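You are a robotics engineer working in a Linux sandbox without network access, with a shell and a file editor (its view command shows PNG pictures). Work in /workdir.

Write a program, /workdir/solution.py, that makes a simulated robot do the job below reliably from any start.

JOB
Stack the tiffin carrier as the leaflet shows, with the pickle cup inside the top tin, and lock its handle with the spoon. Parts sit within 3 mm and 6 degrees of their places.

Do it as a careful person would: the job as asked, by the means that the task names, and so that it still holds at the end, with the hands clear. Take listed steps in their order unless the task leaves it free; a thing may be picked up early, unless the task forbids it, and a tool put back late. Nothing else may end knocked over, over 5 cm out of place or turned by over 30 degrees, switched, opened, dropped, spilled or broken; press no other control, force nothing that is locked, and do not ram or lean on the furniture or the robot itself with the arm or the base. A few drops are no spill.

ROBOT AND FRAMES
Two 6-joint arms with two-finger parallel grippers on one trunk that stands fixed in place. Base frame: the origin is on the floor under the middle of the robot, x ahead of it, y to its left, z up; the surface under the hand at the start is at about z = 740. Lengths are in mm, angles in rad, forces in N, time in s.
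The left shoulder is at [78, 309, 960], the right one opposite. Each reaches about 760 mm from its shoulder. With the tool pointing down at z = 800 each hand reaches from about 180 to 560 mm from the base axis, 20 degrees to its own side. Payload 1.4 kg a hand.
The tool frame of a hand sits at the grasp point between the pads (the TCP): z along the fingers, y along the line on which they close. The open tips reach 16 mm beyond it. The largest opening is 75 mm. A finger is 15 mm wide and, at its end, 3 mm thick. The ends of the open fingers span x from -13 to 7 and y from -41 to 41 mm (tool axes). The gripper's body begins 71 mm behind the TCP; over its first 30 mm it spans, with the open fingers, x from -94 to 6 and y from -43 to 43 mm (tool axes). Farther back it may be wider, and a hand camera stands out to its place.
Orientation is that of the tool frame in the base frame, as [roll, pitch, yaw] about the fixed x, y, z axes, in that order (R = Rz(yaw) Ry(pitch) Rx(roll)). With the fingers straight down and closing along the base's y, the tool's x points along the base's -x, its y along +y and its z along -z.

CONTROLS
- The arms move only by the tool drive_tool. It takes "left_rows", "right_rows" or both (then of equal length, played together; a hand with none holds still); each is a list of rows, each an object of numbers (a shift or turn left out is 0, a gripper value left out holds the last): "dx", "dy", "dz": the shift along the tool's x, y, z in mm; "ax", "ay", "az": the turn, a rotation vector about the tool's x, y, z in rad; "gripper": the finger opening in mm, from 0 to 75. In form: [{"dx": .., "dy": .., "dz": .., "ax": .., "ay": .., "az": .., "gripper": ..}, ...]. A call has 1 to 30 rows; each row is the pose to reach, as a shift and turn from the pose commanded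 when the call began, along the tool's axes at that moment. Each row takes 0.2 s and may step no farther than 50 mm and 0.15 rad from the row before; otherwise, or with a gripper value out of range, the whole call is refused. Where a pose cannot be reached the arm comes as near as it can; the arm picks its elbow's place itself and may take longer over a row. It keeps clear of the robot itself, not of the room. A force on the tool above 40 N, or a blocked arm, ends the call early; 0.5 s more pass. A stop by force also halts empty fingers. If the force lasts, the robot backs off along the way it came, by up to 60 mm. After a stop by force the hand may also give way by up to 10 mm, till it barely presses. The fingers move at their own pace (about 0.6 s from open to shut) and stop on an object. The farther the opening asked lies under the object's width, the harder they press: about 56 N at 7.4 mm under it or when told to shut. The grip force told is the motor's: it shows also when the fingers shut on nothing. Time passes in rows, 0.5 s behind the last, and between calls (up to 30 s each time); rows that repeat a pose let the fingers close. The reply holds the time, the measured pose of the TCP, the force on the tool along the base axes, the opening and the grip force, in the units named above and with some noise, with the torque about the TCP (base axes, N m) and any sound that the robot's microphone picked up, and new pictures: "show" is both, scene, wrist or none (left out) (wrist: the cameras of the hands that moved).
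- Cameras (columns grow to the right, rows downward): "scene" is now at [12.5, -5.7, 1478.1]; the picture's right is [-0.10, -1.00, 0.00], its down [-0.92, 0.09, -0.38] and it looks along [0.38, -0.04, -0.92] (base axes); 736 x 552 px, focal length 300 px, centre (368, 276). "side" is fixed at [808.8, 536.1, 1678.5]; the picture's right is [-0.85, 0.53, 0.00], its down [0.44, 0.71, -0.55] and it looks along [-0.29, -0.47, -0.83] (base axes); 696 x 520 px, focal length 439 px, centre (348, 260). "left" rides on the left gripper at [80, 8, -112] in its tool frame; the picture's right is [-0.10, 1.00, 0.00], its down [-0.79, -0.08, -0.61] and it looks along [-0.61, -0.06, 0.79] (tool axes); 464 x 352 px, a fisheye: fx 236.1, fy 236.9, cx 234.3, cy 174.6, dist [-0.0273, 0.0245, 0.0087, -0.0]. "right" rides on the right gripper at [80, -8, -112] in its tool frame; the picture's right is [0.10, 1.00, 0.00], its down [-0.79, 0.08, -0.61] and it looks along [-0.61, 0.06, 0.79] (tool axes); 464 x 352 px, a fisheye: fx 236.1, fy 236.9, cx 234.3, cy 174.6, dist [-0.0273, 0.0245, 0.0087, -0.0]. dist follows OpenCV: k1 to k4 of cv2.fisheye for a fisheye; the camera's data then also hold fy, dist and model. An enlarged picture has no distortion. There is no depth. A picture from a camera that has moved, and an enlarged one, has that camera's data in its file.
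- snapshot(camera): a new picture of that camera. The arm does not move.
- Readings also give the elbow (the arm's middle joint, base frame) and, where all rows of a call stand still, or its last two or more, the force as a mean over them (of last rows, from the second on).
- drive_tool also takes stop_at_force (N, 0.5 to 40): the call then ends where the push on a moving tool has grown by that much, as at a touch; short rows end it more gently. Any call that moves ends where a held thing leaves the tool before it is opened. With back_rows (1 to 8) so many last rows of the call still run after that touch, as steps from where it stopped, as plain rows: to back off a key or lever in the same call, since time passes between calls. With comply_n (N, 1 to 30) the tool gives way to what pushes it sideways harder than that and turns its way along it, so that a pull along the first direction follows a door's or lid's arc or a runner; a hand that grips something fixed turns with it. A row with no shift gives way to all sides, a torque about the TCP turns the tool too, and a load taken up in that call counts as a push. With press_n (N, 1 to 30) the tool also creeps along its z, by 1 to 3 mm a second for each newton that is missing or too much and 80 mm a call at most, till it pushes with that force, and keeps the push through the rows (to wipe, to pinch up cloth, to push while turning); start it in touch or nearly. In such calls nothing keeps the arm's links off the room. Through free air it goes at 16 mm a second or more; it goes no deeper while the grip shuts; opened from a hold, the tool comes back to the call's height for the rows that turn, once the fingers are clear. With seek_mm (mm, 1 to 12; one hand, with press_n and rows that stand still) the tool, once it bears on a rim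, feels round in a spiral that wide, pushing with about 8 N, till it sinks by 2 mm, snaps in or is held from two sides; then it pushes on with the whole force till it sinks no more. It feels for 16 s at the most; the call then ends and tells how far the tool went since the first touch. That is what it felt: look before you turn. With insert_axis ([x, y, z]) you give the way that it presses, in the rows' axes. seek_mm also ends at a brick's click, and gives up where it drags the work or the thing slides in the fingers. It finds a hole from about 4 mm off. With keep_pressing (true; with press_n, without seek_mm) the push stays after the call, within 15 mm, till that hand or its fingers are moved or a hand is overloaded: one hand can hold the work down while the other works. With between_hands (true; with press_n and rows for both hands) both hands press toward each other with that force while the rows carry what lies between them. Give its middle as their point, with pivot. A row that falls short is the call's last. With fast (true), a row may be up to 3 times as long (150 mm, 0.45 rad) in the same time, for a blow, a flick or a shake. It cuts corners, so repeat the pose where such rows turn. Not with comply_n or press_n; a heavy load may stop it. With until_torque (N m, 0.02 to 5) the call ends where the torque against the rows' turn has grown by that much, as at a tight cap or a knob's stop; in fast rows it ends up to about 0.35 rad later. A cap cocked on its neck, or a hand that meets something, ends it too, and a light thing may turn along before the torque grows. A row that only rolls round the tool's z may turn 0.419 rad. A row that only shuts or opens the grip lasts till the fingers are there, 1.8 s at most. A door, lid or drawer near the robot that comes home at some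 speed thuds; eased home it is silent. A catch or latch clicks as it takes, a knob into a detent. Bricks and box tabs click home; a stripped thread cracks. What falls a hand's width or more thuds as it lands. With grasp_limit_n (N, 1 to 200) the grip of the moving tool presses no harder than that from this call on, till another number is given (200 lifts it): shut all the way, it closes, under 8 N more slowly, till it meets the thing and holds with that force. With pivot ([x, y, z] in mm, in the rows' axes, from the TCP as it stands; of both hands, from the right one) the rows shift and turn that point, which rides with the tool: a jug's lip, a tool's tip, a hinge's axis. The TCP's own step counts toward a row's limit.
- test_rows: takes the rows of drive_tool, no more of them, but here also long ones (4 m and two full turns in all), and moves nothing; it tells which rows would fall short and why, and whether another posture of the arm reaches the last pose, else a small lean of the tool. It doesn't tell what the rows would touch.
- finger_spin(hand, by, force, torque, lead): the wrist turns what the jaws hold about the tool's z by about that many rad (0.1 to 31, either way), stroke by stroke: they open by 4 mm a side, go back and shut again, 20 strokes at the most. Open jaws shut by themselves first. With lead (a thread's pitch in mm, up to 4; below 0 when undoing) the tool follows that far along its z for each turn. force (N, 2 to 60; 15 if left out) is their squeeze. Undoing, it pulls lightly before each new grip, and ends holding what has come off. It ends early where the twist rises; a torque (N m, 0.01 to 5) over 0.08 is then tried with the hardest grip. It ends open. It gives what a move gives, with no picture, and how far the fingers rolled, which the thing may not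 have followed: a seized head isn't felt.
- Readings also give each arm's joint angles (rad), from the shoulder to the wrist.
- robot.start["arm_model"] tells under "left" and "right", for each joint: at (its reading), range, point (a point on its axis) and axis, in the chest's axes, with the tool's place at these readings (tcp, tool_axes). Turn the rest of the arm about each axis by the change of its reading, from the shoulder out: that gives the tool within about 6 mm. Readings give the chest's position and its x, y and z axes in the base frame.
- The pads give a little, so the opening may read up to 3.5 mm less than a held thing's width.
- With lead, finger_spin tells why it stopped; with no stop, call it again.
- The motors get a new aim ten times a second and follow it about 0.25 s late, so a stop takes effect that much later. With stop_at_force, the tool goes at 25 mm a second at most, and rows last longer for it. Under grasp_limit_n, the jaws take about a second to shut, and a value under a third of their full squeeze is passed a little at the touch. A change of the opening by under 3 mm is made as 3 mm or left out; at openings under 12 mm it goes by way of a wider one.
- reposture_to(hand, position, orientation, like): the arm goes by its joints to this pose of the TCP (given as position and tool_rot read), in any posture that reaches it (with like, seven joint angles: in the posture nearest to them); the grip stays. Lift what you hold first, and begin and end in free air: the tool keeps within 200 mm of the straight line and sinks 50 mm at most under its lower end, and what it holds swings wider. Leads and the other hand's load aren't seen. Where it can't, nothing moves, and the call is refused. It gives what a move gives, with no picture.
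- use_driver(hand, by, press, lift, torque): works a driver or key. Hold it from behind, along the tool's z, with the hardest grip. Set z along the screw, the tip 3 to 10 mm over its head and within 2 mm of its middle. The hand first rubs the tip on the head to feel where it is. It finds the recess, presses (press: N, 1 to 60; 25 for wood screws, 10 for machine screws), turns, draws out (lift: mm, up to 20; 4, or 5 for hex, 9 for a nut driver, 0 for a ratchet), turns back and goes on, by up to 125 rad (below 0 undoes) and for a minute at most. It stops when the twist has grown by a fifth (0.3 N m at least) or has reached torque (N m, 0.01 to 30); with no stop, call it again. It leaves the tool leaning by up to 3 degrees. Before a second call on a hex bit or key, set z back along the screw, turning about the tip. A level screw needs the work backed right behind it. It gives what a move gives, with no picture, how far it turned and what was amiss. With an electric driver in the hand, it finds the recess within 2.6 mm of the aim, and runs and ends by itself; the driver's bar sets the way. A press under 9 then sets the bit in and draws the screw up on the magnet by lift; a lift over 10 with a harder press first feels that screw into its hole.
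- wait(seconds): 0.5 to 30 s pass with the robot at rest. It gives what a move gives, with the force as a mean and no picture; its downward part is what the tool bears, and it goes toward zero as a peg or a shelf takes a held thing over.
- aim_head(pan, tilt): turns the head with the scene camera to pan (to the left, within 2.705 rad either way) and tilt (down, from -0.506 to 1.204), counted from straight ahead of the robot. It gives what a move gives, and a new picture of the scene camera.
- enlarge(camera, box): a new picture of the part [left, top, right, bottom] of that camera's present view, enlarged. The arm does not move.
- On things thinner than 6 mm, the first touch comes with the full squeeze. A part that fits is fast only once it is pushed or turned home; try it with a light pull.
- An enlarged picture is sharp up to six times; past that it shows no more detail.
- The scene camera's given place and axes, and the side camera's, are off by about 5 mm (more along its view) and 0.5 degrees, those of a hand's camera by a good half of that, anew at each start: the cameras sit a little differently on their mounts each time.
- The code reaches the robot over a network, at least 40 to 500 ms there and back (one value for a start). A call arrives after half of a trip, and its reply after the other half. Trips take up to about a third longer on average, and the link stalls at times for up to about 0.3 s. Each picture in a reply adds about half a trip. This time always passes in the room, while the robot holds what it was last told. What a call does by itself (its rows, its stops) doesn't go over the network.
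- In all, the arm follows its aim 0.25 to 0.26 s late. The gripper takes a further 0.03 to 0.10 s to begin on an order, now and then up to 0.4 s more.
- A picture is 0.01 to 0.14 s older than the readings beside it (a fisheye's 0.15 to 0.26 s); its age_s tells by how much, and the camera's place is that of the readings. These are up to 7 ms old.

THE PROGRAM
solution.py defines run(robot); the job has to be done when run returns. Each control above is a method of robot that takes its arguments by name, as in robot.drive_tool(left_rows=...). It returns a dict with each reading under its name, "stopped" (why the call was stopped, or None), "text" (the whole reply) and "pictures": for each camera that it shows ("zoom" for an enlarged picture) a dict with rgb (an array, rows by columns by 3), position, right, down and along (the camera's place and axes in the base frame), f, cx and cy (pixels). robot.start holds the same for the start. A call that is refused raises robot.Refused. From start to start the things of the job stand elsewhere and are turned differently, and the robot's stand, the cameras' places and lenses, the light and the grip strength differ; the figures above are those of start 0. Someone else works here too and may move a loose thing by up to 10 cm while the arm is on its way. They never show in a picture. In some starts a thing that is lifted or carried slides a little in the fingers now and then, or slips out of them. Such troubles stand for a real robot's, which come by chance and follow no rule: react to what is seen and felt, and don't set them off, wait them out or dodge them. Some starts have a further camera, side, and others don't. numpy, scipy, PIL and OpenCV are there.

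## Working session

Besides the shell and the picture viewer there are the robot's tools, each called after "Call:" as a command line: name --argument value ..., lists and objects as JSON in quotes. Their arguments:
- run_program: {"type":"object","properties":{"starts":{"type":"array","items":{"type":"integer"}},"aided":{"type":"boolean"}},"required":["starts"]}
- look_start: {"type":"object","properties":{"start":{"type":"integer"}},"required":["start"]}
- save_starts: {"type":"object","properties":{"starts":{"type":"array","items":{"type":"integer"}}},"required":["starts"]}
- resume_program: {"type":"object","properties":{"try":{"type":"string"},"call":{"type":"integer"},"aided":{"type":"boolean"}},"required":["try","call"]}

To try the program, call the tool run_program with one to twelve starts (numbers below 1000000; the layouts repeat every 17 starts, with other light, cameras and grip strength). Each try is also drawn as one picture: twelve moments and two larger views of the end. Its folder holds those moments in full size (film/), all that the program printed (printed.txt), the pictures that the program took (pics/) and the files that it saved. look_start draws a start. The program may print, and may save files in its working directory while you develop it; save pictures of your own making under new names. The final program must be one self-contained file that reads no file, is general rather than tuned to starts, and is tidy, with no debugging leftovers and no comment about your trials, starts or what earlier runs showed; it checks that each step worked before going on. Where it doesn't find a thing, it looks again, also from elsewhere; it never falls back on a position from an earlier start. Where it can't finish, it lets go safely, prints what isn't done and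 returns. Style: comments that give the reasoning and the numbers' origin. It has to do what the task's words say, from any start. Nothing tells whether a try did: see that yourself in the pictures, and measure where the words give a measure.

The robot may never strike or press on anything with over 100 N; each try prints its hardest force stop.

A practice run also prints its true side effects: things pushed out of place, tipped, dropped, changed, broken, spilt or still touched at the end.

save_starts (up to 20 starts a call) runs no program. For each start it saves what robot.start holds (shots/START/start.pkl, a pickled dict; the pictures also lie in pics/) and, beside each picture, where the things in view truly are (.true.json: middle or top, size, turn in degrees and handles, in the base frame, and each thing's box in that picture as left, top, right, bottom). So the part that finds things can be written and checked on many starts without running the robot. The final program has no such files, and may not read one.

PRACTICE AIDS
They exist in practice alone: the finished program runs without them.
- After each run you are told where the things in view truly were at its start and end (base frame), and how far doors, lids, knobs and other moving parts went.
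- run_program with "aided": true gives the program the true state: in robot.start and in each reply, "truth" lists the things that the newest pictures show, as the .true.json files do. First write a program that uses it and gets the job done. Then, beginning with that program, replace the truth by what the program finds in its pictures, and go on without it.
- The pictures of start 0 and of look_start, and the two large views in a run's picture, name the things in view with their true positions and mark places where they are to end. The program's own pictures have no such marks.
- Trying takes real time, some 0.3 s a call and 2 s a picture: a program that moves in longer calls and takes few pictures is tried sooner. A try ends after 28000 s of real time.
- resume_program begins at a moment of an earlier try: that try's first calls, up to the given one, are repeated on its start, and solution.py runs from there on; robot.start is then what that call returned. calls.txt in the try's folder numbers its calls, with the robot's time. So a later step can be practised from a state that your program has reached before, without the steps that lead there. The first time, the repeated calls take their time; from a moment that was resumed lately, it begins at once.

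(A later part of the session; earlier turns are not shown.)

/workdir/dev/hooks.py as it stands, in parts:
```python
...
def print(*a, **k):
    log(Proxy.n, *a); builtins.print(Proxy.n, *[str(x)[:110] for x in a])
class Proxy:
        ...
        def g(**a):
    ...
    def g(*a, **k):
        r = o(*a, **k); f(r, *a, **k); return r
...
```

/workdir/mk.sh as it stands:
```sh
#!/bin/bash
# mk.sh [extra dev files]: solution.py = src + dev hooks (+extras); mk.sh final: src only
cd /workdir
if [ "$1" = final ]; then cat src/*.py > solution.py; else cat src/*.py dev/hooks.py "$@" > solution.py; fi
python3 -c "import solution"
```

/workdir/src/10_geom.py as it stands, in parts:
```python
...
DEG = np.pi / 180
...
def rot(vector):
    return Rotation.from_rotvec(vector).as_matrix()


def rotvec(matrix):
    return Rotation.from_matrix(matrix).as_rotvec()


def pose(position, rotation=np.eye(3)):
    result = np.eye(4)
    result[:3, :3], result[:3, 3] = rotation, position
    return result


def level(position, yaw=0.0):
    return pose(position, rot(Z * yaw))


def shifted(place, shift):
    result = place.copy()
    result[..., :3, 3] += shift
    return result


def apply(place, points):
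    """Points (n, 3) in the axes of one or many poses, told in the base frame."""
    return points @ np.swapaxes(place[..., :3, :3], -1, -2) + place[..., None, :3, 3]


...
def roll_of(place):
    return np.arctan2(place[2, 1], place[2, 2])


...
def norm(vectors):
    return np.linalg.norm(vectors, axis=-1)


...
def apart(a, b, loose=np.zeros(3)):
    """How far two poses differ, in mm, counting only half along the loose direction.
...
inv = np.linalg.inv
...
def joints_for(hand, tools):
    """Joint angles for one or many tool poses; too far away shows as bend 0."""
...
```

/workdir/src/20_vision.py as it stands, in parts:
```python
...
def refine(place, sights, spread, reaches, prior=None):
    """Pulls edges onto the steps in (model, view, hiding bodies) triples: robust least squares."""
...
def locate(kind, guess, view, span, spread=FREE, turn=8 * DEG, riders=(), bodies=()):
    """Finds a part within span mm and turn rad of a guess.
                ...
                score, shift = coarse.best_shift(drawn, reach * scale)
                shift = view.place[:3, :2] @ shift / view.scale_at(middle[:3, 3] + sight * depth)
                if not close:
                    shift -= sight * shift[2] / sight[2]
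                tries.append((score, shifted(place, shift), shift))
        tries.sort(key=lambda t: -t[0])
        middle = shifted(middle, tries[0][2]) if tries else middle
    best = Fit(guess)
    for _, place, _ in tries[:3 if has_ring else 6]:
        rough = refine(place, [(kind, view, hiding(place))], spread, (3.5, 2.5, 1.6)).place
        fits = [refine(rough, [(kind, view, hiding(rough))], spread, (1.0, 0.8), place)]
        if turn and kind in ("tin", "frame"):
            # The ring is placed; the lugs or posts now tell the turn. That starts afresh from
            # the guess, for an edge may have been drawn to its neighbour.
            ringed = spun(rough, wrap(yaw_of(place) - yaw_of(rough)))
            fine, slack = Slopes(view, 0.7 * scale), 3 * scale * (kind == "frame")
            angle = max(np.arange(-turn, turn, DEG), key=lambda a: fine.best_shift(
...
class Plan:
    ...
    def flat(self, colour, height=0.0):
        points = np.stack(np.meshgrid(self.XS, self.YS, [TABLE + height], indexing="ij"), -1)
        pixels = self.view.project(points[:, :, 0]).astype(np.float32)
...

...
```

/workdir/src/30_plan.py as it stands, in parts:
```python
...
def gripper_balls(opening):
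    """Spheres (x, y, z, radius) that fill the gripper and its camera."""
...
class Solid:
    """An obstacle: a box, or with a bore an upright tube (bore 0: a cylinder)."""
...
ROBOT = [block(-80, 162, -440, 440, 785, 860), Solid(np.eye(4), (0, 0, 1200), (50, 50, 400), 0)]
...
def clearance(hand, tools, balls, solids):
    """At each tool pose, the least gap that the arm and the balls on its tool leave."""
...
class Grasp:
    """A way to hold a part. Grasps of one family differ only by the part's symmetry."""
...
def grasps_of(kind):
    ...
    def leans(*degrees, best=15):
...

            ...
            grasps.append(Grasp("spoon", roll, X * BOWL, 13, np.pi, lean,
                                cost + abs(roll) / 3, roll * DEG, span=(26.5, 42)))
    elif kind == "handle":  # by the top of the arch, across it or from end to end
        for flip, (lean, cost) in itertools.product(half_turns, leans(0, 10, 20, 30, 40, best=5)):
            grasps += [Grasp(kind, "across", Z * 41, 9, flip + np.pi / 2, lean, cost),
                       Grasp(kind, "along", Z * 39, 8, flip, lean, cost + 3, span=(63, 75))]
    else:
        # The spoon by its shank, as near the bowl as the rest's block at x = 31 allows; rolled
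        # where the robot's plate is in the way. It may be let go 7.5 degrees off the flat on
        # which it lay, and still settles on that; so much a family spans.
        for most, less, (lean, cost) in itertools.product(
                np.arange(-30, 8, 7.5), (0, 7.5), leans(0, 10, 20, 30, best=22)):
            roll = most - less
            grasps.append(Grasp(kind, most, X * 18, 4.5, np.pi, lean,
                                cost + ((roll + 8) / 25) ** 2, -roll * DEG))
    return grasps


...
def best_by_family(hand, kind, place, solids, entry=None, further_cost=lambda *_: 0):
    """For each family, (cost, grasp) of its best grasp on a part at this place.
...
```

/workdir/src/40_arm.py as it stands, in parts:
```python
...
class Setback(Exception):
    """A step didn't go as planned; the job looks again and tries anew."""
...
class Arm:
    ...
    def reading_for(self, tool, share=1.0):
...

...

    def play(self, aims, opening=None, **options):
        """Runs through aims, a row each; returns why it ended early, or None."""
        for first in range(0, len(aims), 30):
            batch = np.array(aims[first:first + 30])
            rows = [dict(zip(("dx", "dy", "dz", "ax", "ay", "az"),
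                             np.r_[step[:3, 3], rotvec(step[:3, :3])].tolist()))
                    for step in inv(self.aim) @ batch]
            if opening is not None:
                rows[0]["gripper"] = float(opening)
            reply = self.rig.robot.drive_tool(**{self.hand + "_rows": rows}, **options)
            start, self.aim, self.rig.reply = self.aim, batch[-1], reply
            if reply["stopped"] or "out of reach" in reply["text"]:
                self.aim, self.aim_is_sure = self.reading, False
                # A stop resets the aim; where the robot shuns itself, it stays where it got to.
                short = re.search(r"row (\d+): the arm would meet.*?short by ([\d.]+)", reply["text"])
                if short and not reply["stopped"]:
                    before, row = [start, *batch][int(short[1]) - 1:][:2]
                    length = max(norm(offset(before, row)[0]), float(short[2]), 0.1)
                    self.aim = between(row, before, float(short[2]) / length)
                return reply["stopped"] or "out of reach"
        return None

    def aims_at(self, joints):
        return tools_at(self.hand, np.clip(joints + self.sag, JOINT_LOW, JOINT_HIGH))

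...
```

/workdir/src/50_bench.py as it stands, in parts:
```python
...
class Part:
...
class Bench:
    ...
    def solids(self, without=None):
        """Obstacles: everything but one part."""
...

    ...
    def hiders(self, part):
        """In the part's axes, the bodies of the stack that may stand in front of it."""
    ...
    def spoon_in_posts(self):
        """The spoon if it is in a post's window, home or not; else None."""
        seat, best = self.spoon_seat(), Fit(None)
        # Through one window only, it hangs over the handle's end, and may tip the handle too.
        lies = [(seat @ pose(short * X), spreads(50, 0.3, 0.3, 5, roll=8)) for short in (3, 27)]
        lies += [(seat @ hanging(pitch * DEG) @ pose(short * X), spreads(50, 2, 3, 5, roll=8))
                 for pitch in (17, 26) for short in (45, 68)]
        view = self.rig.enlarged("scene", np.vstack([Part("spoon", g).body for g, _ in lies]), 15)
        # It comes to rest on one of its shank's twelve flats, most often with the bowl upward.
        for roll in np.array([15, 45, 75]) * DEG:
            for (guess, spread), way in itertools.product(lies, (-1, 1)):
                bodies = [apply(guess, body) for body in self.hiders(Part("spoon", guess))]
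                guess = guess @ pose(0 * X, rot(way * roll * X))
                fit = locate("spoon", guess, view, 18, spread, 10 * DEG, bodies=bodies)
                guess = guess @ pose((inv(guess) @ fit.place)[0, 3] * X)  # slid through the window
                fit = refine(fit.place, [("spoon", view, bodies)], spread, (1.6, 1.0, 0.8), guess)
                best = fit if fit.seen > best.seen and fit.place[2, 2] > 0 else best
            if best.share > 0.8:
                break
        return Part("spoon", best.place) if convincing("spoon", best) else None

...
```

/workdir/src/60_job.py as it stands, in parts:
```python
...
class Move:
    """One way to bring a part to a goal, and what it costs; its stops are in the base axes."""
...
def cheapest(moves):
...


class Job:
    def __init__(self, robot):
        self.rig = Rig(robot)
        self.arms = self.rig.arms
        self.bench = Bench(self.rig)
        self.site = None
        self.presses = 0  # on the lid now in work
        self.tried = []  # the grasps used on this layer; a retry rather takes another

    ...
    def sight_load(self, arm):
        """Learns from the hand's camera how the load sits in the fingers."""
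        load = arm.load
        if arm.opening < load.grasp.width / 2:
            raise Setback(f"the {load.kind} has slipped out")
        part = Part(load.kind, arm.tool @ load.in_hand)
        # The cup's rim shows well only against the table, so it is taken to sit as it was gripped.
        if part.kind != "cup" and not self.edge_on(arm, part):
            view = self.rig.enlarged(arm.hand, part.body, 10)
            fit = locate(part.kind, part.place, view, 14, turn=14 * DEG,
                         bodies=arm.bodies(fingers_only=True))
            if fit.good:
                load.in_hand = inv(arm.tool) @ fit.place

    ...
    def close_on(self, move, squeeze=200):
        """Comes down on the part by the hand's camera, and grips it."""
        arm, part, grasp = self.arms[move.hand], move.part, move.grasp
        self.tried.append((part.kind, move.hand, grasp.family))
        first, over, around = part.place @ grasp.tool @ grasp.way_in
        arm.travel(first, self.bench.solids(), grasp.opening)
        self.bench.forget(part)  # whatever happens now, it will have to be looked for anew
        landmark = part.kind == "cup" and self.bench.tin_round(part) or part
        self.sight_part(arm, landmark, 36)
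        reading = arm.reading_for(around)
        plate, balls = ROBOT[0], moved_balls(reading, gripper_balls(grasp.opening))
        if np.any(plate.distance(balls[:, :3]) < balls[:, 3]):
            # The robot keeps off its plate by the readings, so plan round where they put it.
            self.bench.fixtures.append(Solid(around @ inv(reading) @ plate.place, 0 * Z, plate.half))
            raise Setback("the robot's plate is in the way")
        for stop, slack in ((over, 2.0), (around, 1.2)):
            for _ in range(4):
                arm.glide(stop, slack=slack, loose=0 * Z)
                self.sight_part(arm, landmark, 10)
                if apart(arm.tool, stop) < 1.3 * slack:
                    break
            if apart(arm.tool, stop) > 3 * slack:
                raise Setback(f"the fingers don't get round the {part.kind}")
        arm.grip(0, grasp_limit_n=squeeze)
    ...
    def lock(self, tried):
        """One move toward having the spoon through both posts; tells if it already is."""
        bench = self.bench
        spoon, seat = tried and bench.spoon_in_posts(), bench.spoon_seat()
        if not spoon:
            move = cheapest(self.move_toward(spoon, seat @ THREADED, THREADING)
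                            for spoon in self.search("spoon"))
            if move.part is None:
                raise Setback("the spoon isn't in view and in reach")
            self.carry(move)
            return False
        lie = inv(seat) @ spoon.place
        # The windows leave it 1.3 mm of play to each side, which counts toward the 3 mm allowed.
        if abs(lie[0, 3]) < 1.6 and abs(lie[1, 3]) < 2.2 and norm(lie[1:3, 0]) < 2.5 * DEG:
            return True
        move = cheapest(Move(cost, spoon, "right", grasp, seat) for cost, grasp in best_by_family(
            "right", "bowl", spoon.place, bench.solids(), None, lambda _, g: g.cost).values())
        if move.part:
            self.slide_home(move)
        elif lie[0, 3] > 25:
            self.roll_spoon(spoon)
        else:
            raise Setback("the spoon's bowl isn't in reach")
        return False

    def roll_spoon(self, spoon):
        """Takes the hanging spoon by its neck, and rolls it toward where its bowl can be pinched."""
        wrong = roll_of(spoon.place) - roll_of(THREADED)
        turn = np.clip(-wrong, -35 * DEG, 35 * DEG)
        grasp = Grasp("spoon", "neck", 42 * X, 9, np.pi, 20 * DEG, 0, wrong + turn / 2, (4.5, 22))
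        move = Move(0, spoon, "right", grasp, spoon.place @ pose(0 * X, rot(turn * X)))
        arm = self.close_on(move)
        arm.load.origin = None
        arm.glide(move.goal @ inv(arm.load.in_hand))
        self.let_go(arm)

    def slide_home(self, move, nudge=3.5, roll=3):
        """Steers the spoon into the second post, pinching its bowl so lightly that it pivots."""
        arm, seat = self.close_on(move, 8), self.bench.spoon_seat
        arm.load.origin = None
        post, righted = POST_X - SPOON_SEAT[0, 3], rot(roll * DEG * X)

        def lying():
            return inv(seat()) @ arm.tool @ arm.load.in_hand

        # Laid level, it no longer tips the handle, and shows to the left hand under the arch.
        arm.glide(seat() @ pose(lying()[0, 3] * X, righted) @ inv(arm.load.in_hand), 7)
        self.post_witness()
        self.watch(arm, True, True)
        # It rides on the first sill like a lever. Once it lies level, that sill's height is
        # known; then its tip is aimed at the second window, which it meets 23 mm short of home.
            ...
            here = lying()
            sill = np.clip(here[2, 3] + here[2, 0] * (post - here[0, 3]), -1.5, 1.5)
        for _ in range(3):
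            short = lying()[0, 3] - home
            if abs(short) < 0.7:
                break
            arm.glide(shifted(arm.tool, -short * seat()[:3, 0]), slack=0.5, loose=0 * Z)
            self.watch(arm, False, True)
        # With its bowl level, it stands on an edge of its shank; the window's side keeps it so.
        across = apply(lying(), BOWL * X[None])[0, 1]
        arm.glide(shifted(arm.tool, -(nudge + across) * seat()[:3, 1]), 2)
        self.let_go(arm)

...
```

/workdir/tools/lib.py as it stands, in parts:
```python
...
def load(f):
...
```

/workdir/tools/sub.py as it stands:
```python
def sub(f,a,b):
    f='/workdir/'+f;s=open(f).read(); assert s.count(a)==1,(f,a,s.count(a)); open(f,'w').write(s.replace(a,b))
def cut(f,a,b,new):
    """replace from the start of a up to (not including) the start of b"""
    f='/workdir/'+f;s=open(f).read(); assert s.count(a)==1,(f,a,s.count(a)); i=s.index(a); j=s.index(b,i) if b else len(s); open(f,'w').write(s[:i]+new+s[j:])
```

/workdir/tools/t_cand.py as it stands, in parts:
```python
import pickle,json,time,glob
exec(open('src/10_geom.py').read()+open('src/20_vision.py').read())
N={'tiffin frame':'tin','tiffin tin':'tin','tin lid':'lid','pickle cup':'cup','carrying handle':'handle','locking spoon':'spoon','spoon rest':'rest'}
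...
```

View /workdir/view/a.png

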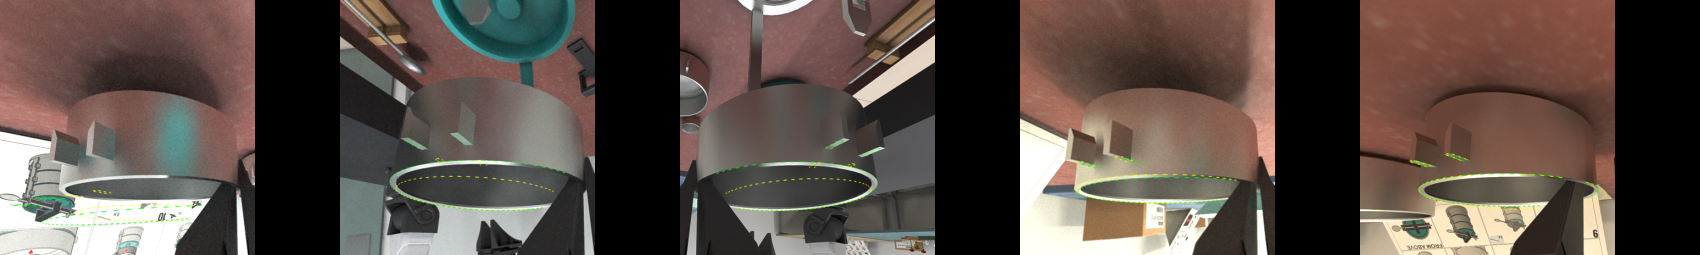

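```bash
cd /workdir; python3 - <<'E'
exec(open('tools/sub.py').read())
f='src/20_vision.py'
sub(f,"for _, place, _ in tries[:3 if has_ring else 6]:","for place in [place for _, place, _ in tries[:3 if has_ring else 6]] + [guess]:")
f='src/60_job.py'
sub(f,'''            if fit.good:
                load.in_hand''','''            if fit.good and (fit.share > 0.7 or apart(fit.place, part.place) < 8):
                load.in_hand''')
cut(f,"        reading = arm.reading_for(around)\n","        for stop, slack in ((over",'''        if arm.meets_body(shifted(around, -3 * X)):
            # The robot keeps off its plate by the readings, so plan round where they put it.
            plate = ROBOT[0]
            gap = clearance(arm.hand, around[None], gripper_balls(grasp.opening), [plate])[0]
            self.bench.fixtures.append(Solid(plate.place, X * min(gap, 20), plate.half))
            raise Setback("the robot's plate is in the way")
''')
sub(f,"def slide_home(self, move, nudge=3.5, roll=3):","def slide_home(self, move):")
sub(f,"rot(roll * DEG * X)\n\n        def lying","rot(3 * DEG * X)\n\n        def lying")
sub(f,'''        # With its bowl level, it stands on an edge of its shank; the window's side keeps it so.
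''','''        # With its bowl level it stands on an edge of its shank, and would roll over to a flat.
        # So it is left leaning on the window's side, which the bowl meets 2.1 mm off the middle.
''')
sub(f,"-(nudge + across)","-(3.5 + across)")
cut(f,"        # The windows leave it 1.3 mm of play","    def roll_spoon",'''        move = cheapest(Move(cost, spoon, "right", grasp, seat) for cost, grasp in best_by_family(
            "right", "bowl", spoon.place, bench.solids(), None, lambda _, g: g.cost).values())
        # The windows leave it 1.3 mm of play to each side, which counts toward the 3 mm allowed.
        if abs(lie[0, 3]) < 1.6 and abs(lie[1, 3]) < 2.2 and norm(lie[1:3, 0]) < 2.5 * DEG:
            if abs(roll_of(lie)) < 5.5 * DEG:
                return True
            self.repeats += 1
            if self.repeats > 4 or move.part is None:
                print("The handle is locked, but the spoon's bowl isn't level.")
                return True
        if move.part:
            self.slide_home(move)
        elif lie[0, 3] > 25:
            self.roll_spoon(spoon)
        else:
            raise Setback("the spoon's bowl isn't in reach")
        return False

''')
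s=open(f).read().replace("self.presses","self.repeats").replace("self.repeats = 0  # on the lid now in work","self.repeats = 0  # of the last touch on this part: pressing a lid, levelling the spoon");open(f,'w').write(s)
sub('src/40_arm.py',"    def aims_at(self",'''    def meets_body(self, tool):
        """Whether the robot would stop short of this pose to keep clear of itself."""
        rows = self.rows_for(self.aims_at(joints_for(self.hand, self.reading_for(tool))))
        return "robot's body" in self.rig.robot.test_rows(**{self.hand + "_rows": rows})["text"]

    def aims_at(self''')
sub('src/40_arm.py','''            rows = [dict(zip(("dx", "dy", "dz", "ax", "ay", "az"),
                             np.r_[step[:3, 3], rotvec(step[:3, :3])].tolist()))
                    for step in inv(self.aim) @ batch]
''','''            rows = self.rows_for(batch)
''')
sub('src/40_arm.py',"    def play(self",'''    def rows_for(self, aims):
        return [dict(zip(("dx", "dy", "dz", "ax", "ay", "az"),
                         np.r_[step[:3, 3], rotvec(step[:3, :3])].tolist()))
                for step in inv(self.aim) @ aims]

    def play(self''')
f='src/30_plan.py'
cut(f,'''        # where the robot's plate is in the way. It may''','''    return grasps
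''','''        # where the robot's plate is in the way. It may be let go 7.5 degrees off the flat on
        # which it lay, and still settles on that; so much a family spans. The wrist can't roll
        # at the stack as far as the last family does, which leaves the spoon on its next flat.
        families = [(roll, roll - 7.5) for roll in np.arange(-30, 8, 7.5)] + [(-15, -45, -52.5)]
        for rolls, (lean, cost) in itertools.product(families, leans(0, 10, 20, 30, best=22)):
            grasps += [Grasp(kind, rolls, X * 18, 4.5, np.pi, lean, cost + ((roll + 8) / 25) ** 2,
                             roll * DEG) for roll in rolls]
''')
f='src/50_bench.py'
cut(f,"        for roll in np.array([15, 45, 75])","                best = fit if fit.seen > best.seen and fit.place",'''        for rolls in ((-15, 0, 15), (-45, 45), (-75, 75)):
            for (guess, spread), roll in itertools.product(lies, rolls):
                bodies = [apply(guess, body) for body in self.hiders(Part("spoon", guess))]
                guess = guess @ pose(0 * X, rot(roll * DEG * X))
                fit = locate("spoon", guess, view, 18, spread, 10 * DEG, bodies=bodies)
                guess = guess @ pose((inv(guess) @ fit.place)[0, 3] * X)  # slid through the window
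                fit = refine(fit.place, [("spoon", view, bodies)], spread, (1.6, 1.0, 0.8), guess)
''')
E
grep -n "def tool_axes" -A8 src/10_geom.py; grep -n "roll \* DEG" bak/src_1950/30_plan.py; python3 tools/t_posts.py 036_start16; cat tools/t_plan.py | head -40; cat tools/plan_all.sh
```

```text
76:def tool_axes(yaw, lean, roll=0.0):
77-    """Fingers down, leant about the closing line so that they point toward yaw."""
78-    return rot(Z * yaw) @ rot(X * roll) @ rot(-Y * lean) @ FINGERS_DOWN
79-
80-
81-def offset(a, b):
82-    """The shift and the turn, along the base axes, that lead from the pose a to the pose b."""
83-    return b[:3, 3] - a[:3, 3], rotvec(b[:3, :3] @ a[:3, :3].T)
84-
211:                                cost + (roll / 15) ** 2, roll * DEG, span=(26.5, 42)))
224:                                cost + ((roll + 8) / 30) ** 2 - most / 30, -roll * DEG))
036_start16 490 [49.9 -0.4 -0.3] [14.  15.7 -1.1] tilt 21 ([391.0, -71.0, 895.0], -92.0, 22) 1.2s
036_start16 532 [1.8 0.5 0. ] [-14.    0.1   0.7] tilt 14 ([392.0, -23.0, 896.0], -92.0, 15) 1.5s
036_start16 594 [ 1.7 -0.1  0. ] [-14.    0.    0.3] tilt 14 ([391.0, -22.0, 896.0], -92.0, 15) 1.5s
exec(open('/workdir/tools/lib.py').read())
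for f in sorted(glob.glob('src/[4-9]*.py')): exec(compile(open(f).read(),f,'exec'))
N={'tiffin frame':'frame','tiffin tin':'tin','tin lid':'lid','pickle cup':'cup','carrying handle':'handle','locking spoon':'spoon'}
class FR:
    def __init__(s,p): s.p=p;s.head=camera_place(p);s.arms={'left':None,'right':None}
    def overview(s): return View(s.p,s.head)
def mkjob(i):
    s=pickle.load(open(f'shots/{i}/start.pkl','rb'));T=json.load(open(f'shots/{i}/pics/000_scene.true.json'))['things']
    j=Job.__new__(Job);j.tried=[];j.rig=FR(s['pictures']['scene']);j.arms=j.rig.arms;b=j.bench=Bench(j.rig)
    for f in glob.glob(f'shots/{i}/pics/*.true.json')+glob.glob(f'shots/{i+17}/pics/*.true.json'):
        for t in json.load(open(f))['things']:
            k=N.get(t['name'])
            if k:
                p=Part(k,level((*t['centre'][:2],740),t['yaw']*DEG)@(ON_REST if k=='spoon' else np.eye(4)))
                if k=='frame': b.frame=p;p.place=matched(k,p.place,b.facing_head(p.place[:3,3]))
                elif all(q.distance(p.place)>5 for q in b.loose): b.loose.append(p)
    b.note_rest()
    for near,_,r,l in b.plan.tall_things(b.table):
        if near>560 and l-r>380 and l>200: b.fixtures.append(block(near,2000,r,l,TABLE,TABLE+280))
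    return j
def parkpose(j,h):
    side=np.sign(ARM_FOOT[h][1]);sw=side*np.arcsin(np.clip((abs(j.bench.table[3 if side>0 else 2])-335)/304,.2,.9))
    return pose(ARM_FOOT[h]+rot(Z*sw)@(200,0,30),tool_axes(sw,0))
def show(j,m):
    b=j.bench;g=m.grasp;P=parkpose(j,m.hand);T=m.part.place@g.tool;B=gripper_balls(g.opening);G=shifted(m.goal,m.stops[0][0])@g.tool
    r=[route(m.hand,P,T@g.way_in[0],B,b.solids()),route(m.hand,shifted(T,Z*30),G,np.vstack([B,moved_balls(inv(g.tool),part_balls(m.part.kind))]),b.solids(m.part)),route(m.hand,G,P,B,b.solids())]
    return '%s%s:%s%d/%.0f%s'%(m.part.kind[:3]+('(r%d,%d)'%(np.arctan2(-g.tool[2,1],-g.tool[1,1])/DEG,np.arctan2(m.goal[2,1],m.goal[2,2])/DEG) if m.part.kind=='spoon' else ''),'' if m.stacking or m.part.kind=='frame' and norm(m.goal[:3,3]-j.site[:3,3])<1 else '>(%d,%d)'%tuple(m.goal[:2,3]),m.hand[0].upper(),round(g.family[1]/DEG),m.cost,''.join('!%d'%n for n,x in enumerate(r) if x is None))
if __name__=='__main__':
  for i in map(int,sys.argv[1:]):
    t=time.time();j=mkjob(i);b=j.bench;j.site=j.choose_site();o=[]
    def carry(m):
        o.append(show(j,m));b.forget(m.part)
        if m.stacking and m.part.kind=='spoon': raise Setback('')
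        if m.stacking: b.layers.append(Part(m.part.kind,inv(b.frame.place)@b.seat()))
        elif m.part is b.frame: m.part.place=matched('frame',m.goal,b.facing_head(m.goal[:3,3]))
        else: m.part.place=m.goal;b.loose.append(m.part)
    j.carry=carry;b.find_loose=lambda:None
    fs=b.free_spots;b.free_spots=lambda p,k:[s for s in fs(p,k) if all(q is p or q.distance(pose(s))>140 for q in b.loose if q.kind!='spoon')]
    try:
        while len(o)<20: (j.add_layer if len(b.layers)<8 else j.lock)(False)
#!/bin/bash
cd /workdir; (python3 tools/t_plan.py 0 1 2 3 4 5 6 7 8 2>&1 | tail -9 > /tmp/a1 &  python3 tools/t_plan.py 9 10 11 12 13 14 15 16 2>&1 | tail -8 > /tmp/a2; wait); cat /tmp/a1 /tmp/a2
```

```bash
cd /workdir; python3 - <<'E'
exec(open('tools/sub.py').read())
sub('src/30_plan.py',"                             roll * DEG) for roll in rolls]","                             -roll * DEG) for roll in rolls]")
E
time tools/plan_all.sh | sed -E 's/(tin|lid|cup|han|fra)[^ ]* //g' | cut -c1-150
```

```text
0 [410.   0.] spo(r-7,7):R20/2  18s
1 [370.   0.] spo(r-45,45):R20/2  17s
2 [340. -50.] spo(r-7,7):R20/3  12s
3 [350.  30.] spo(r-7,7):R20/3  11s
4 [380.   0.] spo(r-45,45):R20/2  12s
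5 [400.   0.] spo(r-7,7):R20/2  17s
6 [380.   0.] spo(r-45,45):R20/5  10s
7 [400.   0.] spo(r-7,7):R20/2  10s
8 [350.   0.] spo(r-52,52):R30/4  15s
9 [390.   0.] spo(r-29,22):R20/3  11s
10 [370.   0.] spo(r-29,22):R30/3  19s
11 [350.   0.] spo(r-7,7):R20/2  18s
12 [350.   0.] spo(r-45,45):R30/3  11s
13 [370.   0.] spo(r-37,22):R20/5  12s
14 [400.   0.] spo(r-7,7):R20/2  20s
15 [380.   0.] spo(r-45,45):R10/6  11s
16 [380.   0.] spo(r-22,22):R20/2  14s
real	2m2.025s
user	3m57.331s
sys	0m0.334s
```

```bash
cd /workdir; ./mk.sh; cp -r src bak/src_r039
```

```text
(no output)
```

Call:
run_program --starts '[8,34,35,36,37,38,40,41,43,46,47,49]' --aided true

```text
start 8: the program ran to its end; ended at 1111 s after 718 calls; force stops 0; side effects: none; picture: runs/039_start8/film.png
truly, at the start (base frame, mm): tiffin frame middle [434.0, 162.0, 829.0], turned 177.0 degrees; tiffin tin middle [532.0, 370.0, 764.0], turned -74.0 degrees; tin lid middle [354.0, 348.0, 750.0], turned 49.0 degrees; tiffin tin middle [540.0, -25.0, 764.0], turned 90.0 degrees; tin lid middle [305.0, 3.0, 750.0], turned -83.0 degrees; tiffin tin middle [513.0, 593.0, 764.0], turned 115.0 degrees; tin lid middle [466.0, -208.0, 750.0], turned 125.0 degrees; pickle cup middle [342.0, 532.0, 752.0], turned -148.0 degrees; carrying handle middle [285.0, 165.0, 763.0], turned -116.0 degrees; locking spoon middle [181.0, 210.0, 761.0], turned -90.0 degrees; spoon rest middle [181.0, 215.0, 752.0], turned -90.0 degrees
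truly, at the end (base frame, mm): tiffin frame middle [354.0, -8.0, 829.0], turned -95.0 degrees; tiffin tin middle [355.0, -7.0, 769.0], turned 85.0 degrees; tin lid middle [355.0, -9.0, 878.0], turned -96.0 degrees; tiffin tin middle [355.0, -8.0, 862.0], turned 85.0 degrees; tin lid middle [355.0, -8.0, 832.0], turned 43.0 degrees; tiffin tin middle [355.0, -8.0, 815.0], turned -95.0 degrees; tin lid middle [355.0, -7.0, 785.0], turned 111.0 degrees; pickle cup middle [355.0, -8.0, 854.0], turned 149.0 degrees; carrying handle middle [354.0, -7.0, 911.0], turned -95.0 degrees; locking spoon middle [352.0, -27.0, 896.0], turned -95.0 degrees; spoon rest middle [181.0, 214.0, 752.0], turned -90.0 degrees
95 Trying again: the fingers don't get round the frame
lid@42 fra@78 fra@105 tin@135 ok lid@191 ok tin@231 ok lid@287 ok tin@328 ok cup@369 ok lid@412 ok han@454 ok spo@522 spo@592 spo@644 spo@685 cpu 109

start 34: the program ran to its end; ended at 1257 s after 730 calls; force stops 0; side effects: none; picture: runs/039_start34/film.png
truly, at the start (base frame, mm): tiffin frame middle [605.0, 5.0, 829.0], turned -32.0 degrees; tiffin tin middle [590.0, 187.0, 764.0], turned -99.0 degrees; tin lid middle [439.0, 205.0, 750.0], turned -80.0 degrees; tiffin tin middle [725.0, -180.0, 764.0], turned -38.0 degrees; tin lid middle [436.0, -238.0, 750.0], turned -95.0 degrees; tiffin tin middle [599.0, 427.0, 764.0], turned 172.0 degrees; tin lid middle [520.0, -423.0, 750.0], turned 80.0 degrees; pickle cup middle [429.0, 440.0, 752.0], turned -163.0 degrees; carrying handle middle [434.0, -26.0, 763.0], turned -111.0 degrees; locking spoon middle [313.0, 73.0, 761.0], turned -101.0 degrees; spoon rest middle [315.0, 78.0, 752.0], turned -101.0 degrees
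truly, at the end (base frame, mm): tiffin frame middle [408.0, 2.0, 829.0], turned -91.0 degrees; tiffin tin middle [409.0, 1.0, 815.0], turned 89.0 degrees; tin lid middle [409.0, 1.0, 832.0], turned -111.0 degrees; tiffin tin middle [409.0, 2.0, 769.0], turned 89.0 degrees; tin lid middle [409.0, 2.0, 785.0], turned -66.0 degrees; tiffin tin middle [409.0, 3.0, 862.0], turned 89.0 degrees; tin lid middle [409.0, 3.0, 878.0], turned 150.0 degrees; pickle cup middle [410.0, 4.0, 854.0], turned 127.0 degrees; carrying handle middle [407.0, 3.0, 911.0], turned -91.0 degrees; locking spoon middle [407.0, -17.0, 896.0], turned -91.0 degrees
92 Trying again: the tin isn't where it was
339 Trying again: the fingers don't get round the tin
han@25 fra@56 tin@89 tin@99 ok lid@151 ok tin@189 tin@228 ok lid@267 ok tin@312 tin@346 ok cup@390 NO cup@436 ok lid@478 ok han@524 ok spo@570 spo@632 spo@695 cpu 114

start 35: the program ran to its end; ended at 1501 s after 703 calls; force stops 0; side effects: none; picture: runs/039_start35/film.png
truly, at the start (base frame, mm): tiffin frame middle [471.0, 62.0, 829.0], turned 19.0 degrees; tiffin tin middle [494.0, 285.0, 764.0], turned -44.0 degrees; tin lid middle [318.0, 217.0, 750.0], turned -90.0 degrees; tiffin tin middle [563.0, -114.0, 764.0], turned -89.0 degrees; tin lid middle [279.0, -187.0, 750.0], turned -120.0 degrees; tiffin tin middle [476.0, 460.0, 764.0], turned -176.0 degrees; tin lid middle [561.0, -388.0, 750.0], turned -158.0 degrees; pickle cup middle [251.0, 406.0, 752.0], turned 146.0 degrees; carrying handle middle [336.0, 70.0, 763.0], turned -99.0 degrees; locking spoon middle [207.0, 123.0, 761.0], turned -98.0 degrees; spoon rest middle [208.0, 129.0, 752.0], turned -98.0 degrees
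truly, at the end (base frame, mm): tiffin frame middle [369.0, 4.0, 829.0], turned 90.0 degrees; tiffin tin middle [369.0, 4.0, 815.0], turned -90.0 degrees; tin lid middle [368.0, 5.0, 785.0], turned -1.0 degrees; tiffin tin middle [370.0, 3.0, 862.0], turned -90.0 degrees; tin lid middle [370.0, 4.0, 832.0], turned -130.0 degrees; tiffin tin middle [369.0, 4.0, 769.0], turned 89.0 degrees; tin lid middle [370.0, 4.0, 878.0], turned -99.0 degrees; pickle cup middle [370.0, 4.0, 854.0], turned 123.0 degrees; carrying handle middle [369.0, 5.0, 911.0], turned 90.0 degrees; locking spoon middle [368.0, -16.0, 896.0], turned -90.0 degrees; spoon rest middle [208.0, 129.0, 752.0], turned -97.0 degrees
76 Trying again: the fingers don't get round the frame
638 Trying again: the spoon isn't where it was
703 The handle is locked, but the spoon's bowl isn't level.
han@25 fra@53 fra@82 tin@115 ok lid@161 ok tin@201 ok lid@243 ok tin@283 ok cup@319 ok lid@363 ok han@412 ok spo@457 spo@537 spo@594 spo@629 spo@642 spo@674 cpu 106

start 36: the program ran to its end; ended at 1265 s after 605 calls; force stops 0; side effects: none; picture: runs/039_start36/film.png
truly, at the start (base frame, mm): tiffin frame middle [471.0, 187.0, 829.0], turned 94.0 degrees; tiffin tin middle [488.0, 340.0, 764.0], turned -166.0 degrees; tin lid middle [285.0, 404.0, 750.0], turned -176.0 degrees; tiffin tin middle [490.0, -44.0, 764.0], turned 91.0 degrees; tin lid middle [317.0, -123.0, 750.0], turned 77.0 degrees; tiffin tin middle [351.0, 601.0, 764.0], turned -117.0 degrees; tin lid middle [477.0, -307.0, 750.0], turned -63.0 degrees; pickle cup middle [479.0, 509.0, 752.0], turned -89.0 degrees; carrying handle middle [334.0, 115.0, 763.0], turned -89.0 degrees; locking spoon middle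 [261.0, 136.0, 761.0], turned -90.0 degrees; spoon rest middle [262.0, 141.0, 752.0], turned -90.0 degrees
truly, at the end (base frame, mm): tiffin frame middle [338.0, -50.0, 829.0], turned 77.0 degrees; tiffin tin middle [339.0, -48.0, 862.0], turned 77.0 degrees; tin lid middle [339.0, -48.0, 878.0], turned 33.0 degrees; tiffin tin middle [339.0, -49.0, 769.0], turned 77.0 degrees; tin lid middle [339.0, -48.0, 785.0], turned 34.0 degrees; tiffin tin middle [339.0, -49.0, 815.0], turned 77.0 degrees; tin lid middle [339.0, -48.0, 832.0], turned 14.0 degrees; pickle cup middle [339.0, -49.0, 854.0], turned 158.0 degrees; carrying handle middle [338.0, -49.0, 911.0], turned -103.0 degrees; locking spoon middle [332.0, -68.0, 896.0], turned -103.0 degrees; spoon rest middle [262.0, 141.0, 752.0], turned -90.0 degrees
54 Trying again: the frame isn't where it was
557 Trying again: the spoon doesn't line up with its place
lid@26 fra@51 fra@61 tin@94 ok lid@139 ok tin@176 ok lid@215 ok tin@255 ok cup@289 NO cup@338 ok lid@365 ok han@410 ok spo@454 spo@515 spo@564 cpu 80

start 37: the program ran to its end; ended at 1147 s after 589 calls; force stops 0; side effects: none; picture: runs/039_start37/film.png
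truly, at the start (base frame, mm): tiffin frame middle [517.0, 80.0, 829.0], turned 7.0 degrees; tiffin tin middle [523.0, 293.0, 764.0], turned -115.0 degrees; tin lid middle [345.0, 227.0, 750.0], turned 165.0 degrees; tiffin tin middle [655.0, -92.0, 764.0], turned 170.0 degrees; tin lid middle [423.0, -92.0, 750.0], turned 45.0 degrees; tiffin tin middle [466.0, 494.0, 764.0], turned 69.0 degrees; tin lid middle [422.0, -283.0, 750.0], turned 75.0 degrees; pickle cup middle [293.0, 452.0, 752.0], turned -162.0 degrees; carrying handle middle [335.0, 70.0, 763.0], turned -90.0 degrees; locking spoon middle [244.0, 38.0, 761.0], turned -95.0 degrees; spoon rest middle [245.0, 43.0, 752.0], turned -95.0 degrees
truly, at the end (base frame, mm): tiffin frame middle [354.0, 29.0, 829.0], turned 92.0 degrees; tiffin tin middle [355.0, 29.0, 815.0], turned 92.0 degrees; tin lid middle [354.0, 29.0, 785.0], turned -104.0 degrees; tiffin tin middle [355.0, 28.0, 862.0], turned -88.0 degrees; tin lid middle [355.0, 29.0, 832.0], turned 107.0 degrees; tiffin tin middle [354.0, 29.0, 769.0], turned -88.0 degrees; tin lid middle [356.0, 28.0, 878.0], turned 68.0 degrees; pickle cup middle [355.0, 28.0, 854.0], turned 159.0 degrees; carrying handle middle [354.0, 29.0, 911.0], turned 92.0 degrees; locking spoon middle [354.0, 10.0, 896.0], turned -88.0 degrees
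han@25 fra@54 tin@87 ok lid@129 ok tin@170 ok lid@216 ok tin@259 ok cup@307 ok lid@348 ok han@386 ok spo@429 spo@494 spo@560 cpu 80

start 38: the program ran to its end; ended at 937 s after 595 calls; force stops 0; side effects: none; picture: runs/039_start38/film.png
truly, at the start (base frame, mm): tiffin frame middle [403.0, -30.0, 829.0], turned -91.0 degrees; tiffin tin middle [526.0, 140.0, 764.0], turned -22.0 degrees; tin lid middle [299.0, 211.0, 750.0], turned 63.0 degrees; tiffin tin middle [464.0, -195.0, 764.0], turned 39.0 degrees; tin lid middle [240.0, -286.0, 750.0], turned -7.0 degrees; tiffin tin middle [422.0, 417.0, 764.0], turned -93.0 degrees; tin lid middle [437.0, -481.0, 750.0], turned 137.0 degrees; pickle cup middle [516.0, 279.0, 752.0], turned -77.0 degrees; carrying handle middle [274.0, -59.0, 763.0], turned -86.0 degrees; locking spoon middle [198.0, -99.0, 761.0], turned -88.0 degrees; spoon rest middle [198.0, -94.0, 752.0], turned -88.0 degrees
truly, at the end (base frame, mm): tiffin frame middle [380.0, 3.0, 829.0], turned -89.0 degrees; tiffin tin middle [381.0, 3.0, 769.0], turned -89.0 degrees; tin lid middle [380.0, 3.0, 832.0], turned 77.0 degrees; tiffin tin middle [380.0, 4.0, 862.0], turned 91.0 degrees; tin lid middle [381.0, 4.0, 878.0], turned -47.0 degrees; tiffin tin middle [381.0, 3.0, 815.0], turned 91.0 degrees; tin lid middle [380.0, 3.0, 785.0], turned 169.0 degrees; pickle cup middle [381.0, 4.0, 854.0], turned -145.0 degrees; carrying handle middle [380.0, 4.0, 911.0], turned 92.0 degrees; locking spoon middle [380.0, -17.0, 896.0], turned -89.0 degrees
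han@22 fra@57 tin@90 ok lid@135 ok tin@174 ok lid@217 ok tin@252 ok cup@286 NO cup@321 ok lid@352 ok han@393 ok spo@438 spo@500 spo@562 cpu 86

start 40: the program ran to its end; ended at 1133 s after 648 calls; force stops 0; side effects: none; picture: runs/039_start40/film.png
truly, at the start (base frame, mm): tiffin frame middle [423.0, -32.0, 829.0], turned 78.0 degrees; tiffin tin middle [474.0, 192.0, 764.0], turned -100.0 degrees; tin lid middle [333.0, 181.0, 750.0], turned -94.0 degrees; tiffin tin middle [544.0, -266.0, 764.0], turned 83.0 degrees; tin lid middle [401.0, -226.0, 750.0], turned -80.0 degrees; tiffin tin middle [432.0, 379.0, 764.0], turned -48.0 degrees; tin lid middle [348.0, -405.0, 750.0], turned -61.0 degrees; pickle cup middle [570.0, -124.0, 752.0], turned 121.0 degrees; carrying handle middle [295.0, -47.0, 763.0], turned -98.0 degrees; locking spoon middle [196.0, 1.0, 761.0], turned -105.0 degrees; spoon rest middle [198.0, 6.0, 752.0], turned -105.0 degrees
truly, at the end (base frame, mm): tiffin frame middle [382.0, -3.0, 829.0], turned 91.0 degrees; tiffin tin middle [383.0, -3.0, 815.0], turned -89.0 degrees; tin lid middle [383.0, -4.0, 832.0], turned -94.0 degrees; tiffin tin middle [383.0, -2.0, 862.0], turned 91.0 degrees; tin lid middle [383.0, -3.0, 785.0], turned -149.0 degrees; tiffin tin middle [383.0, -3.0, 769.0], turned -89.0 degrees; tin lid middle [383.0, -2.0, 878.0], turned 70.0 degrees; pickle cup middle [383.0, -2.0, 854.0], turned 174.0 degrees; carrying handle middle [382.0, -2.0, 911.0], turned 91.0 degrees; locking spoon middle [381.0, -22.0, 896.0], turned -89.0 degrees
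117 Trying again: the tin isn't where it was
han@39 fra@72 tin@109 tin@128 ok lid@169 ok tin@210 ok lid@253 ok tin@296 ok cup@338 NO cup@373 ok lid@410 ok han@459 ok spo@524 spo@594 cpu 97

start 41: the program ran to its end; ended at 1057 s after 566 calls; force stops 0; side effects: none; picture: runs/039_start41/film.png
truly, at the start (base frame, mm): tiffin frame middle [567.0, 101.0, 829.0], turned -84.0 degrees; tiffin tin middle [529.0, 279.0, 764.0], turned -52.0 degrees; tin lid middle [334.0, 223.0, 750.0], turned -98.0 degrees; tiffin tin middle [556.0, -68.0, 764.0], turned 23.0 degrees; tin lid middle [313.0, -231.0, 750.0], turned -114.0 degrees; tiffin tin middle [514.0, 496.0, 764.0], turned 77.0 degrees; tin lid middle [554.0, -297.0, 750.0], turned 24.0 degrees; pickle cup middle [311.0, 400.0, 752.0], turned 30.0 degrees; carrying handle middle [413.0, 97.0, 763.0], turned -178.0 degrees; locking spoon middle [293.0, 0.0, 761.0], turned -80.0 degrees; spoon rest middle [293.0, 5.0, 752.0], turned -80.0 degrees
truly, at the end (base frame, mm): tiffin frame middle [402.0, 0.0, 829.0], turned -92.0 degrees; tiffin tin middle [403.0, 0.0, 862.0], turned -92.0 degrees; tin lid middle [404.0, -1.0, 878.0], turned 160.0 degrees; tiffin tin middle [403.0, 0.0, 769.0], turned 88.0 degrees; tin lid middle [404.0, -1.0, 832.0], turned -47.0 degrees; tiffin tin middle [403.0, 0.0, 815.0], turned -92.0 degrees; tin lid middle [404.0, 0.0, 785.0], turned 22.0 degrees; pickle cup middle [403.0, 0.0, 854.0], turned 11.0 degrees; carrying handle middle [402.0, 1.0, 911.0], turned 88.0 degrees; locking spoon middle [401.0, -20.0, 896.0], turned -92.0 degrees
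56 Trying again: the frame isn't where it was
63 Trying again: the frame isn't where it was
han@22 fra@53 fra@61 fra@68 tin@105 ok lid@144 ok tin@183 ok lid@222 ok tin@261 ok cup@305 ok lid@336 ok han@377 ok spo@419 spo@488 spo@533 cpu 80

start 43: the program ran to its end; ended at 887 s after 540 calls; force stops 0; side effects: none; picture: runs/039_start43/film.png
truly, at the start (base frame, mm): tiffin frame middle [399.0, 119.0, 829.0], turned -96.0 degrees; tiffin tin middle [462.0, 293.0, 764.0], turned -53.0 degrees; tin lid middle [234.0, 314.0, 750.0], turned 11.0 degrees; tiffin tin middle [645.0, 57.0, 764.0], turned -18.0 degrees; tin lid middle [341.0, -62.0, 750.0], turned -128.0 degrees; tiffin tin middle [416.0, 520.0, 764.0], turned -148.0 degrees; tin lid middle [633.0, -158.0, 750.0], turned 180.0 degrees; pickle cup middle [253.0, 439.0, 752.0], turned 28.0 degrees; carrying handle middle [281.0, 127.0, 763.0], turned -90.0 degrees; locking spoon middle [209.0, 99.0, 761.0], turned -94.0 degrees; spoon rest middle [210.0, 104.0, 752.0], turned -94.0 degrees
truly, at the end (base frame, mm): tiffin frame middle [399.0, 5.0, 829.0], turned -92.0 degrees; tiffin tin middle [400.0, 5.0, 815.0], turned -92.0 degrees; tin lid middle [400.0, 5.0, 832.0], turned -91.0 degrees; tiffin tin middle [399.0, 6.0, 862.0], turned -92.0 degrees; tin lid middle [400.0, 6.0, 785.0], turned 140.0 degrees; tiffin tin middle [400.0, 6.0, 769.0], turned 88.0 degrees; tin lid middle [400.0, 6.0, 878.0], turned -132.0 degrees; pickle cup middle [399.0, 6.0, 854.0], turned -15.0 degrees; carrying handle middle [400.0, 6.0, 911.0], turned -92.0 degrees; locking spoon middle [397.0, -15.0, 896.0], turned -92.0 degrees; spoon rest middle [208.0, 104.0, 752.0], turned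 -94.0 degrees
lid@22 fra@50 tin@79 ok lid@117 ok tin@154 ok lid@185 ok tin@222 ok cup@262 ok lid@290 ok han@333 ok spo@377 spo@445 spo@512 cpu 71

start 46: the program ran to its end; ended at 961 s after 543 calls; force stops 0; side effects: none; picture: runs/039_start46/film.png
truly, at the start (base frame, mm): tiffin frame middle [429.0, 139.0, 829.0], turned -138.0 degrees; tiffin tin middle [440.0, 395.0, 764.0], turned -100.0 degrees; tin lid middle [276.0, 513.0, 750.0], turned -131.0 degrees; tiffin tin middle [621.0, 35.0, 764.0], turned -163.0 degrees; tin lid middle [283.0, -151.0, 750.0], turned -150.0 degrees; tiffin tin middle [457.0, 602.0, 764.0], turned -140.0 degrees; tin lid middle [529.0, -197.0, 750.0], turned -171.0 degrees; pickle cup middle [263.0, 370.0, 752.0], turned -13.0 degrees; carrying handle middle [281.0, 167.0, 763.0], turned -87.0 degrees; locking spoon middle [202.0, 190.0, 761.0], turned -98.0 degrees; spoon rest middle [203.0, 195.0, 752.0], turned -98.0 degrees
truly, at the end (base frame, mm): tiffin frame middle [360.0, 5.0, 829.0], turned -94.0 degrees; tiffin tin middle [361.0, 6.0, 769.0], turned 86.0 degrees; tin lid middle [360.0, 7.0, 832.0], turned 26.0 degrees; tiffin tin middle [361.0, 6.0, 862.0], turned 87.0 degrees; tin lid middle [360.0, 5.0, 785.0], turned 86.0 degrees; tiffin tin middle [360.0, 6.0, 815.0], turned 87.0 degrees; tin lid middle [361.0, 7.0, 878.0], turned -125.0 degrees; pickle cup middle [360.0, 7.0, 854.0], turned 177.0 degrees; carrying handle middle [360.0, 7.0, 911.0], turned -94.0 degrees; locking spoon middle [357.0, -14.0, 896.0], turned -94.0 degrees; spoon rest middle [203.0, 195.0, 752.0], turned -98.0 degrees
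fra@27 tin@68 ok lid@115 ok tin@154 ok lid@195 ok tin@232 ok cup@272 ok lid@309 ok han@351 ok spo@398 spo@465 spo@516 cpu 78

start 47: the program ran to its end; ended at 1020 s after 641 calls; force stops 0; side effects: none; picture: runs/039_start47/film.png
truly, at the start (base frame, mm): tiffin frame middle [461.0, 11.0, 829.0], turned -72.0 degrees; tiffin tin middle [453.0, 188.0, 764.0], turned -91.0 degrees; tin lid middle [261.0, 190.0, 750.0], turned -110.0 degrees; tiffin tin middle [451.0, -160.0, 764.0], turned -169.0 degrees; tin lid middle [271.0, -287.0, 750.0], turned -78.0 degrees; tiffin tin middle [281.0, 419.0, 764.0], turned -106.0 degrees; tin lid middle [514.0, -344.0, 750.0], turned -65.0 degrees; pickle cup middle [411.0, 324.0, 752.0], turned -102.0 degrees; carrying handle middle [312.0, -90.0, 763.0], turned 107.0 degrees; locking spoon middle [188.0, 3.0, 761.0], turned -93.0 degrees; spoon rest middle [189.0, 8.0, 752.0], turned -93.0 degrees; leaflet middle [674.0, 296.0, 873.0], turned -97.0 degrees
truly, at the end (base frame, mm): tiffin frame middle [370.0, 4.0, 829.0], turned -92.0 degrees; tiffin tin middle [370.0, 5.0, 815.0], turned -92.0 degrees; tin lid middle [371.0, 4.0, 878.0], turned -54.0 degrees; tiffin tin middle [370.0, 4.0, 769.0], turned -91.0 degrees; tin lid middle [370.0, 5.0, 832.0], turned 90.0 degrees; tiffin tin middle [371.0, 5.0, 862.0], turned -91.0 degrees; tin lid middle [370.0, 5.0, 785.0], turned -57.0 degrees; pickle cup middle [371.0, 6.0, 854.0], turned 133.0 degrees; carrying handle middle [370.0, 5.0, 911.0], turned 88.0 degrees; locking spoon middle [368.0, -16.0, 896.0], turned -92.0 degrees
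113 Trying again: the tin isn't where it was
han@42 fra@74 tin@111 tin@124 ok lid@166 ok tin@210 ok lid@254 ok tin@295 ok cup@330 NO cup@363 ok lid@405 ok han@446 ok spo@497 spo@560 spo@604 cpu 94

start 49: the program ran to its end; ended at 1253 s after 660 calls; force stops 0; side effects: none; picture: runs/039_start49/film.png
truly, at the start (base frame, mm): tiffin frame middle [504.0, 44.0, 829.0], turned 86.0 degrees; tiffin tin middle [472.0, 220.0, 764.0], turned 95.0 degrees; tin lid middle [227.0, 248.0, 750.0], turned -89.0 degrees; tiffin tin middle [561.0, -105.0, 764.0], turned 2.0 degrees; tin lid middle [313.0, -162.0, 750.0], turned 0.0 degrees; tiffin tin middle [420.0, 388.0, 764.0], turned -32.0 degrees; tin lid middle [542.0, -285.0, 750.0], turned 19.0 degrees; pickle cup middle [292.0, 356.0, 752.0], turned -19.0 degrees; carrying handle middle [349.0, 114.0, 763.0], turned -94.0 degrees; locking spoon middle [203.0, 42.0, 761.0], turned -113.0 degrees; spoon rest middle [205.0, 47.0, 752.0], turned -113.0 degrees
truly, at the end (base frame, mm): tiffin frame middle [385.0, 0.0, 829.0], turned 88.0 degrees; tiffin tin middle [386.0, 0.0, 862.0], turned 88.0 degrees; tin lid middle [387.0, 1.0, 878.0], turned -131.0 degrees; tiffin tin middle [386.0, 1.0, 769.0], turned 88.0 degrees; tin lid middle [387.0, 1.0, 785.0], turned -103.0 degrees; tiffin tin middle [386.0, 1.0, 815.0], turned -92.0 degrees; tin lid middle [386.0, 1.0, 832.0], turned 107.0 degrees; pickle cup middle [385.0, 2.0, 854.0], turned -177.0 degrees; carrying handle middle [386.0, 1.0, 911.0], turned -92.0 degrees; locking spoon middle [384.0, -20.0, 896.0], turned -93.0 degrees
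466 Trying again: the spoon isn't seen in the hand
han@24 fra@53 tin@92 ok lid@140 ok tin@186 ok lid@225 ok tin@265 ok cup@305 ok lid@340 ok han@384 ok spo@432 spo@482 spo@555 spo@629 cpu 93
```

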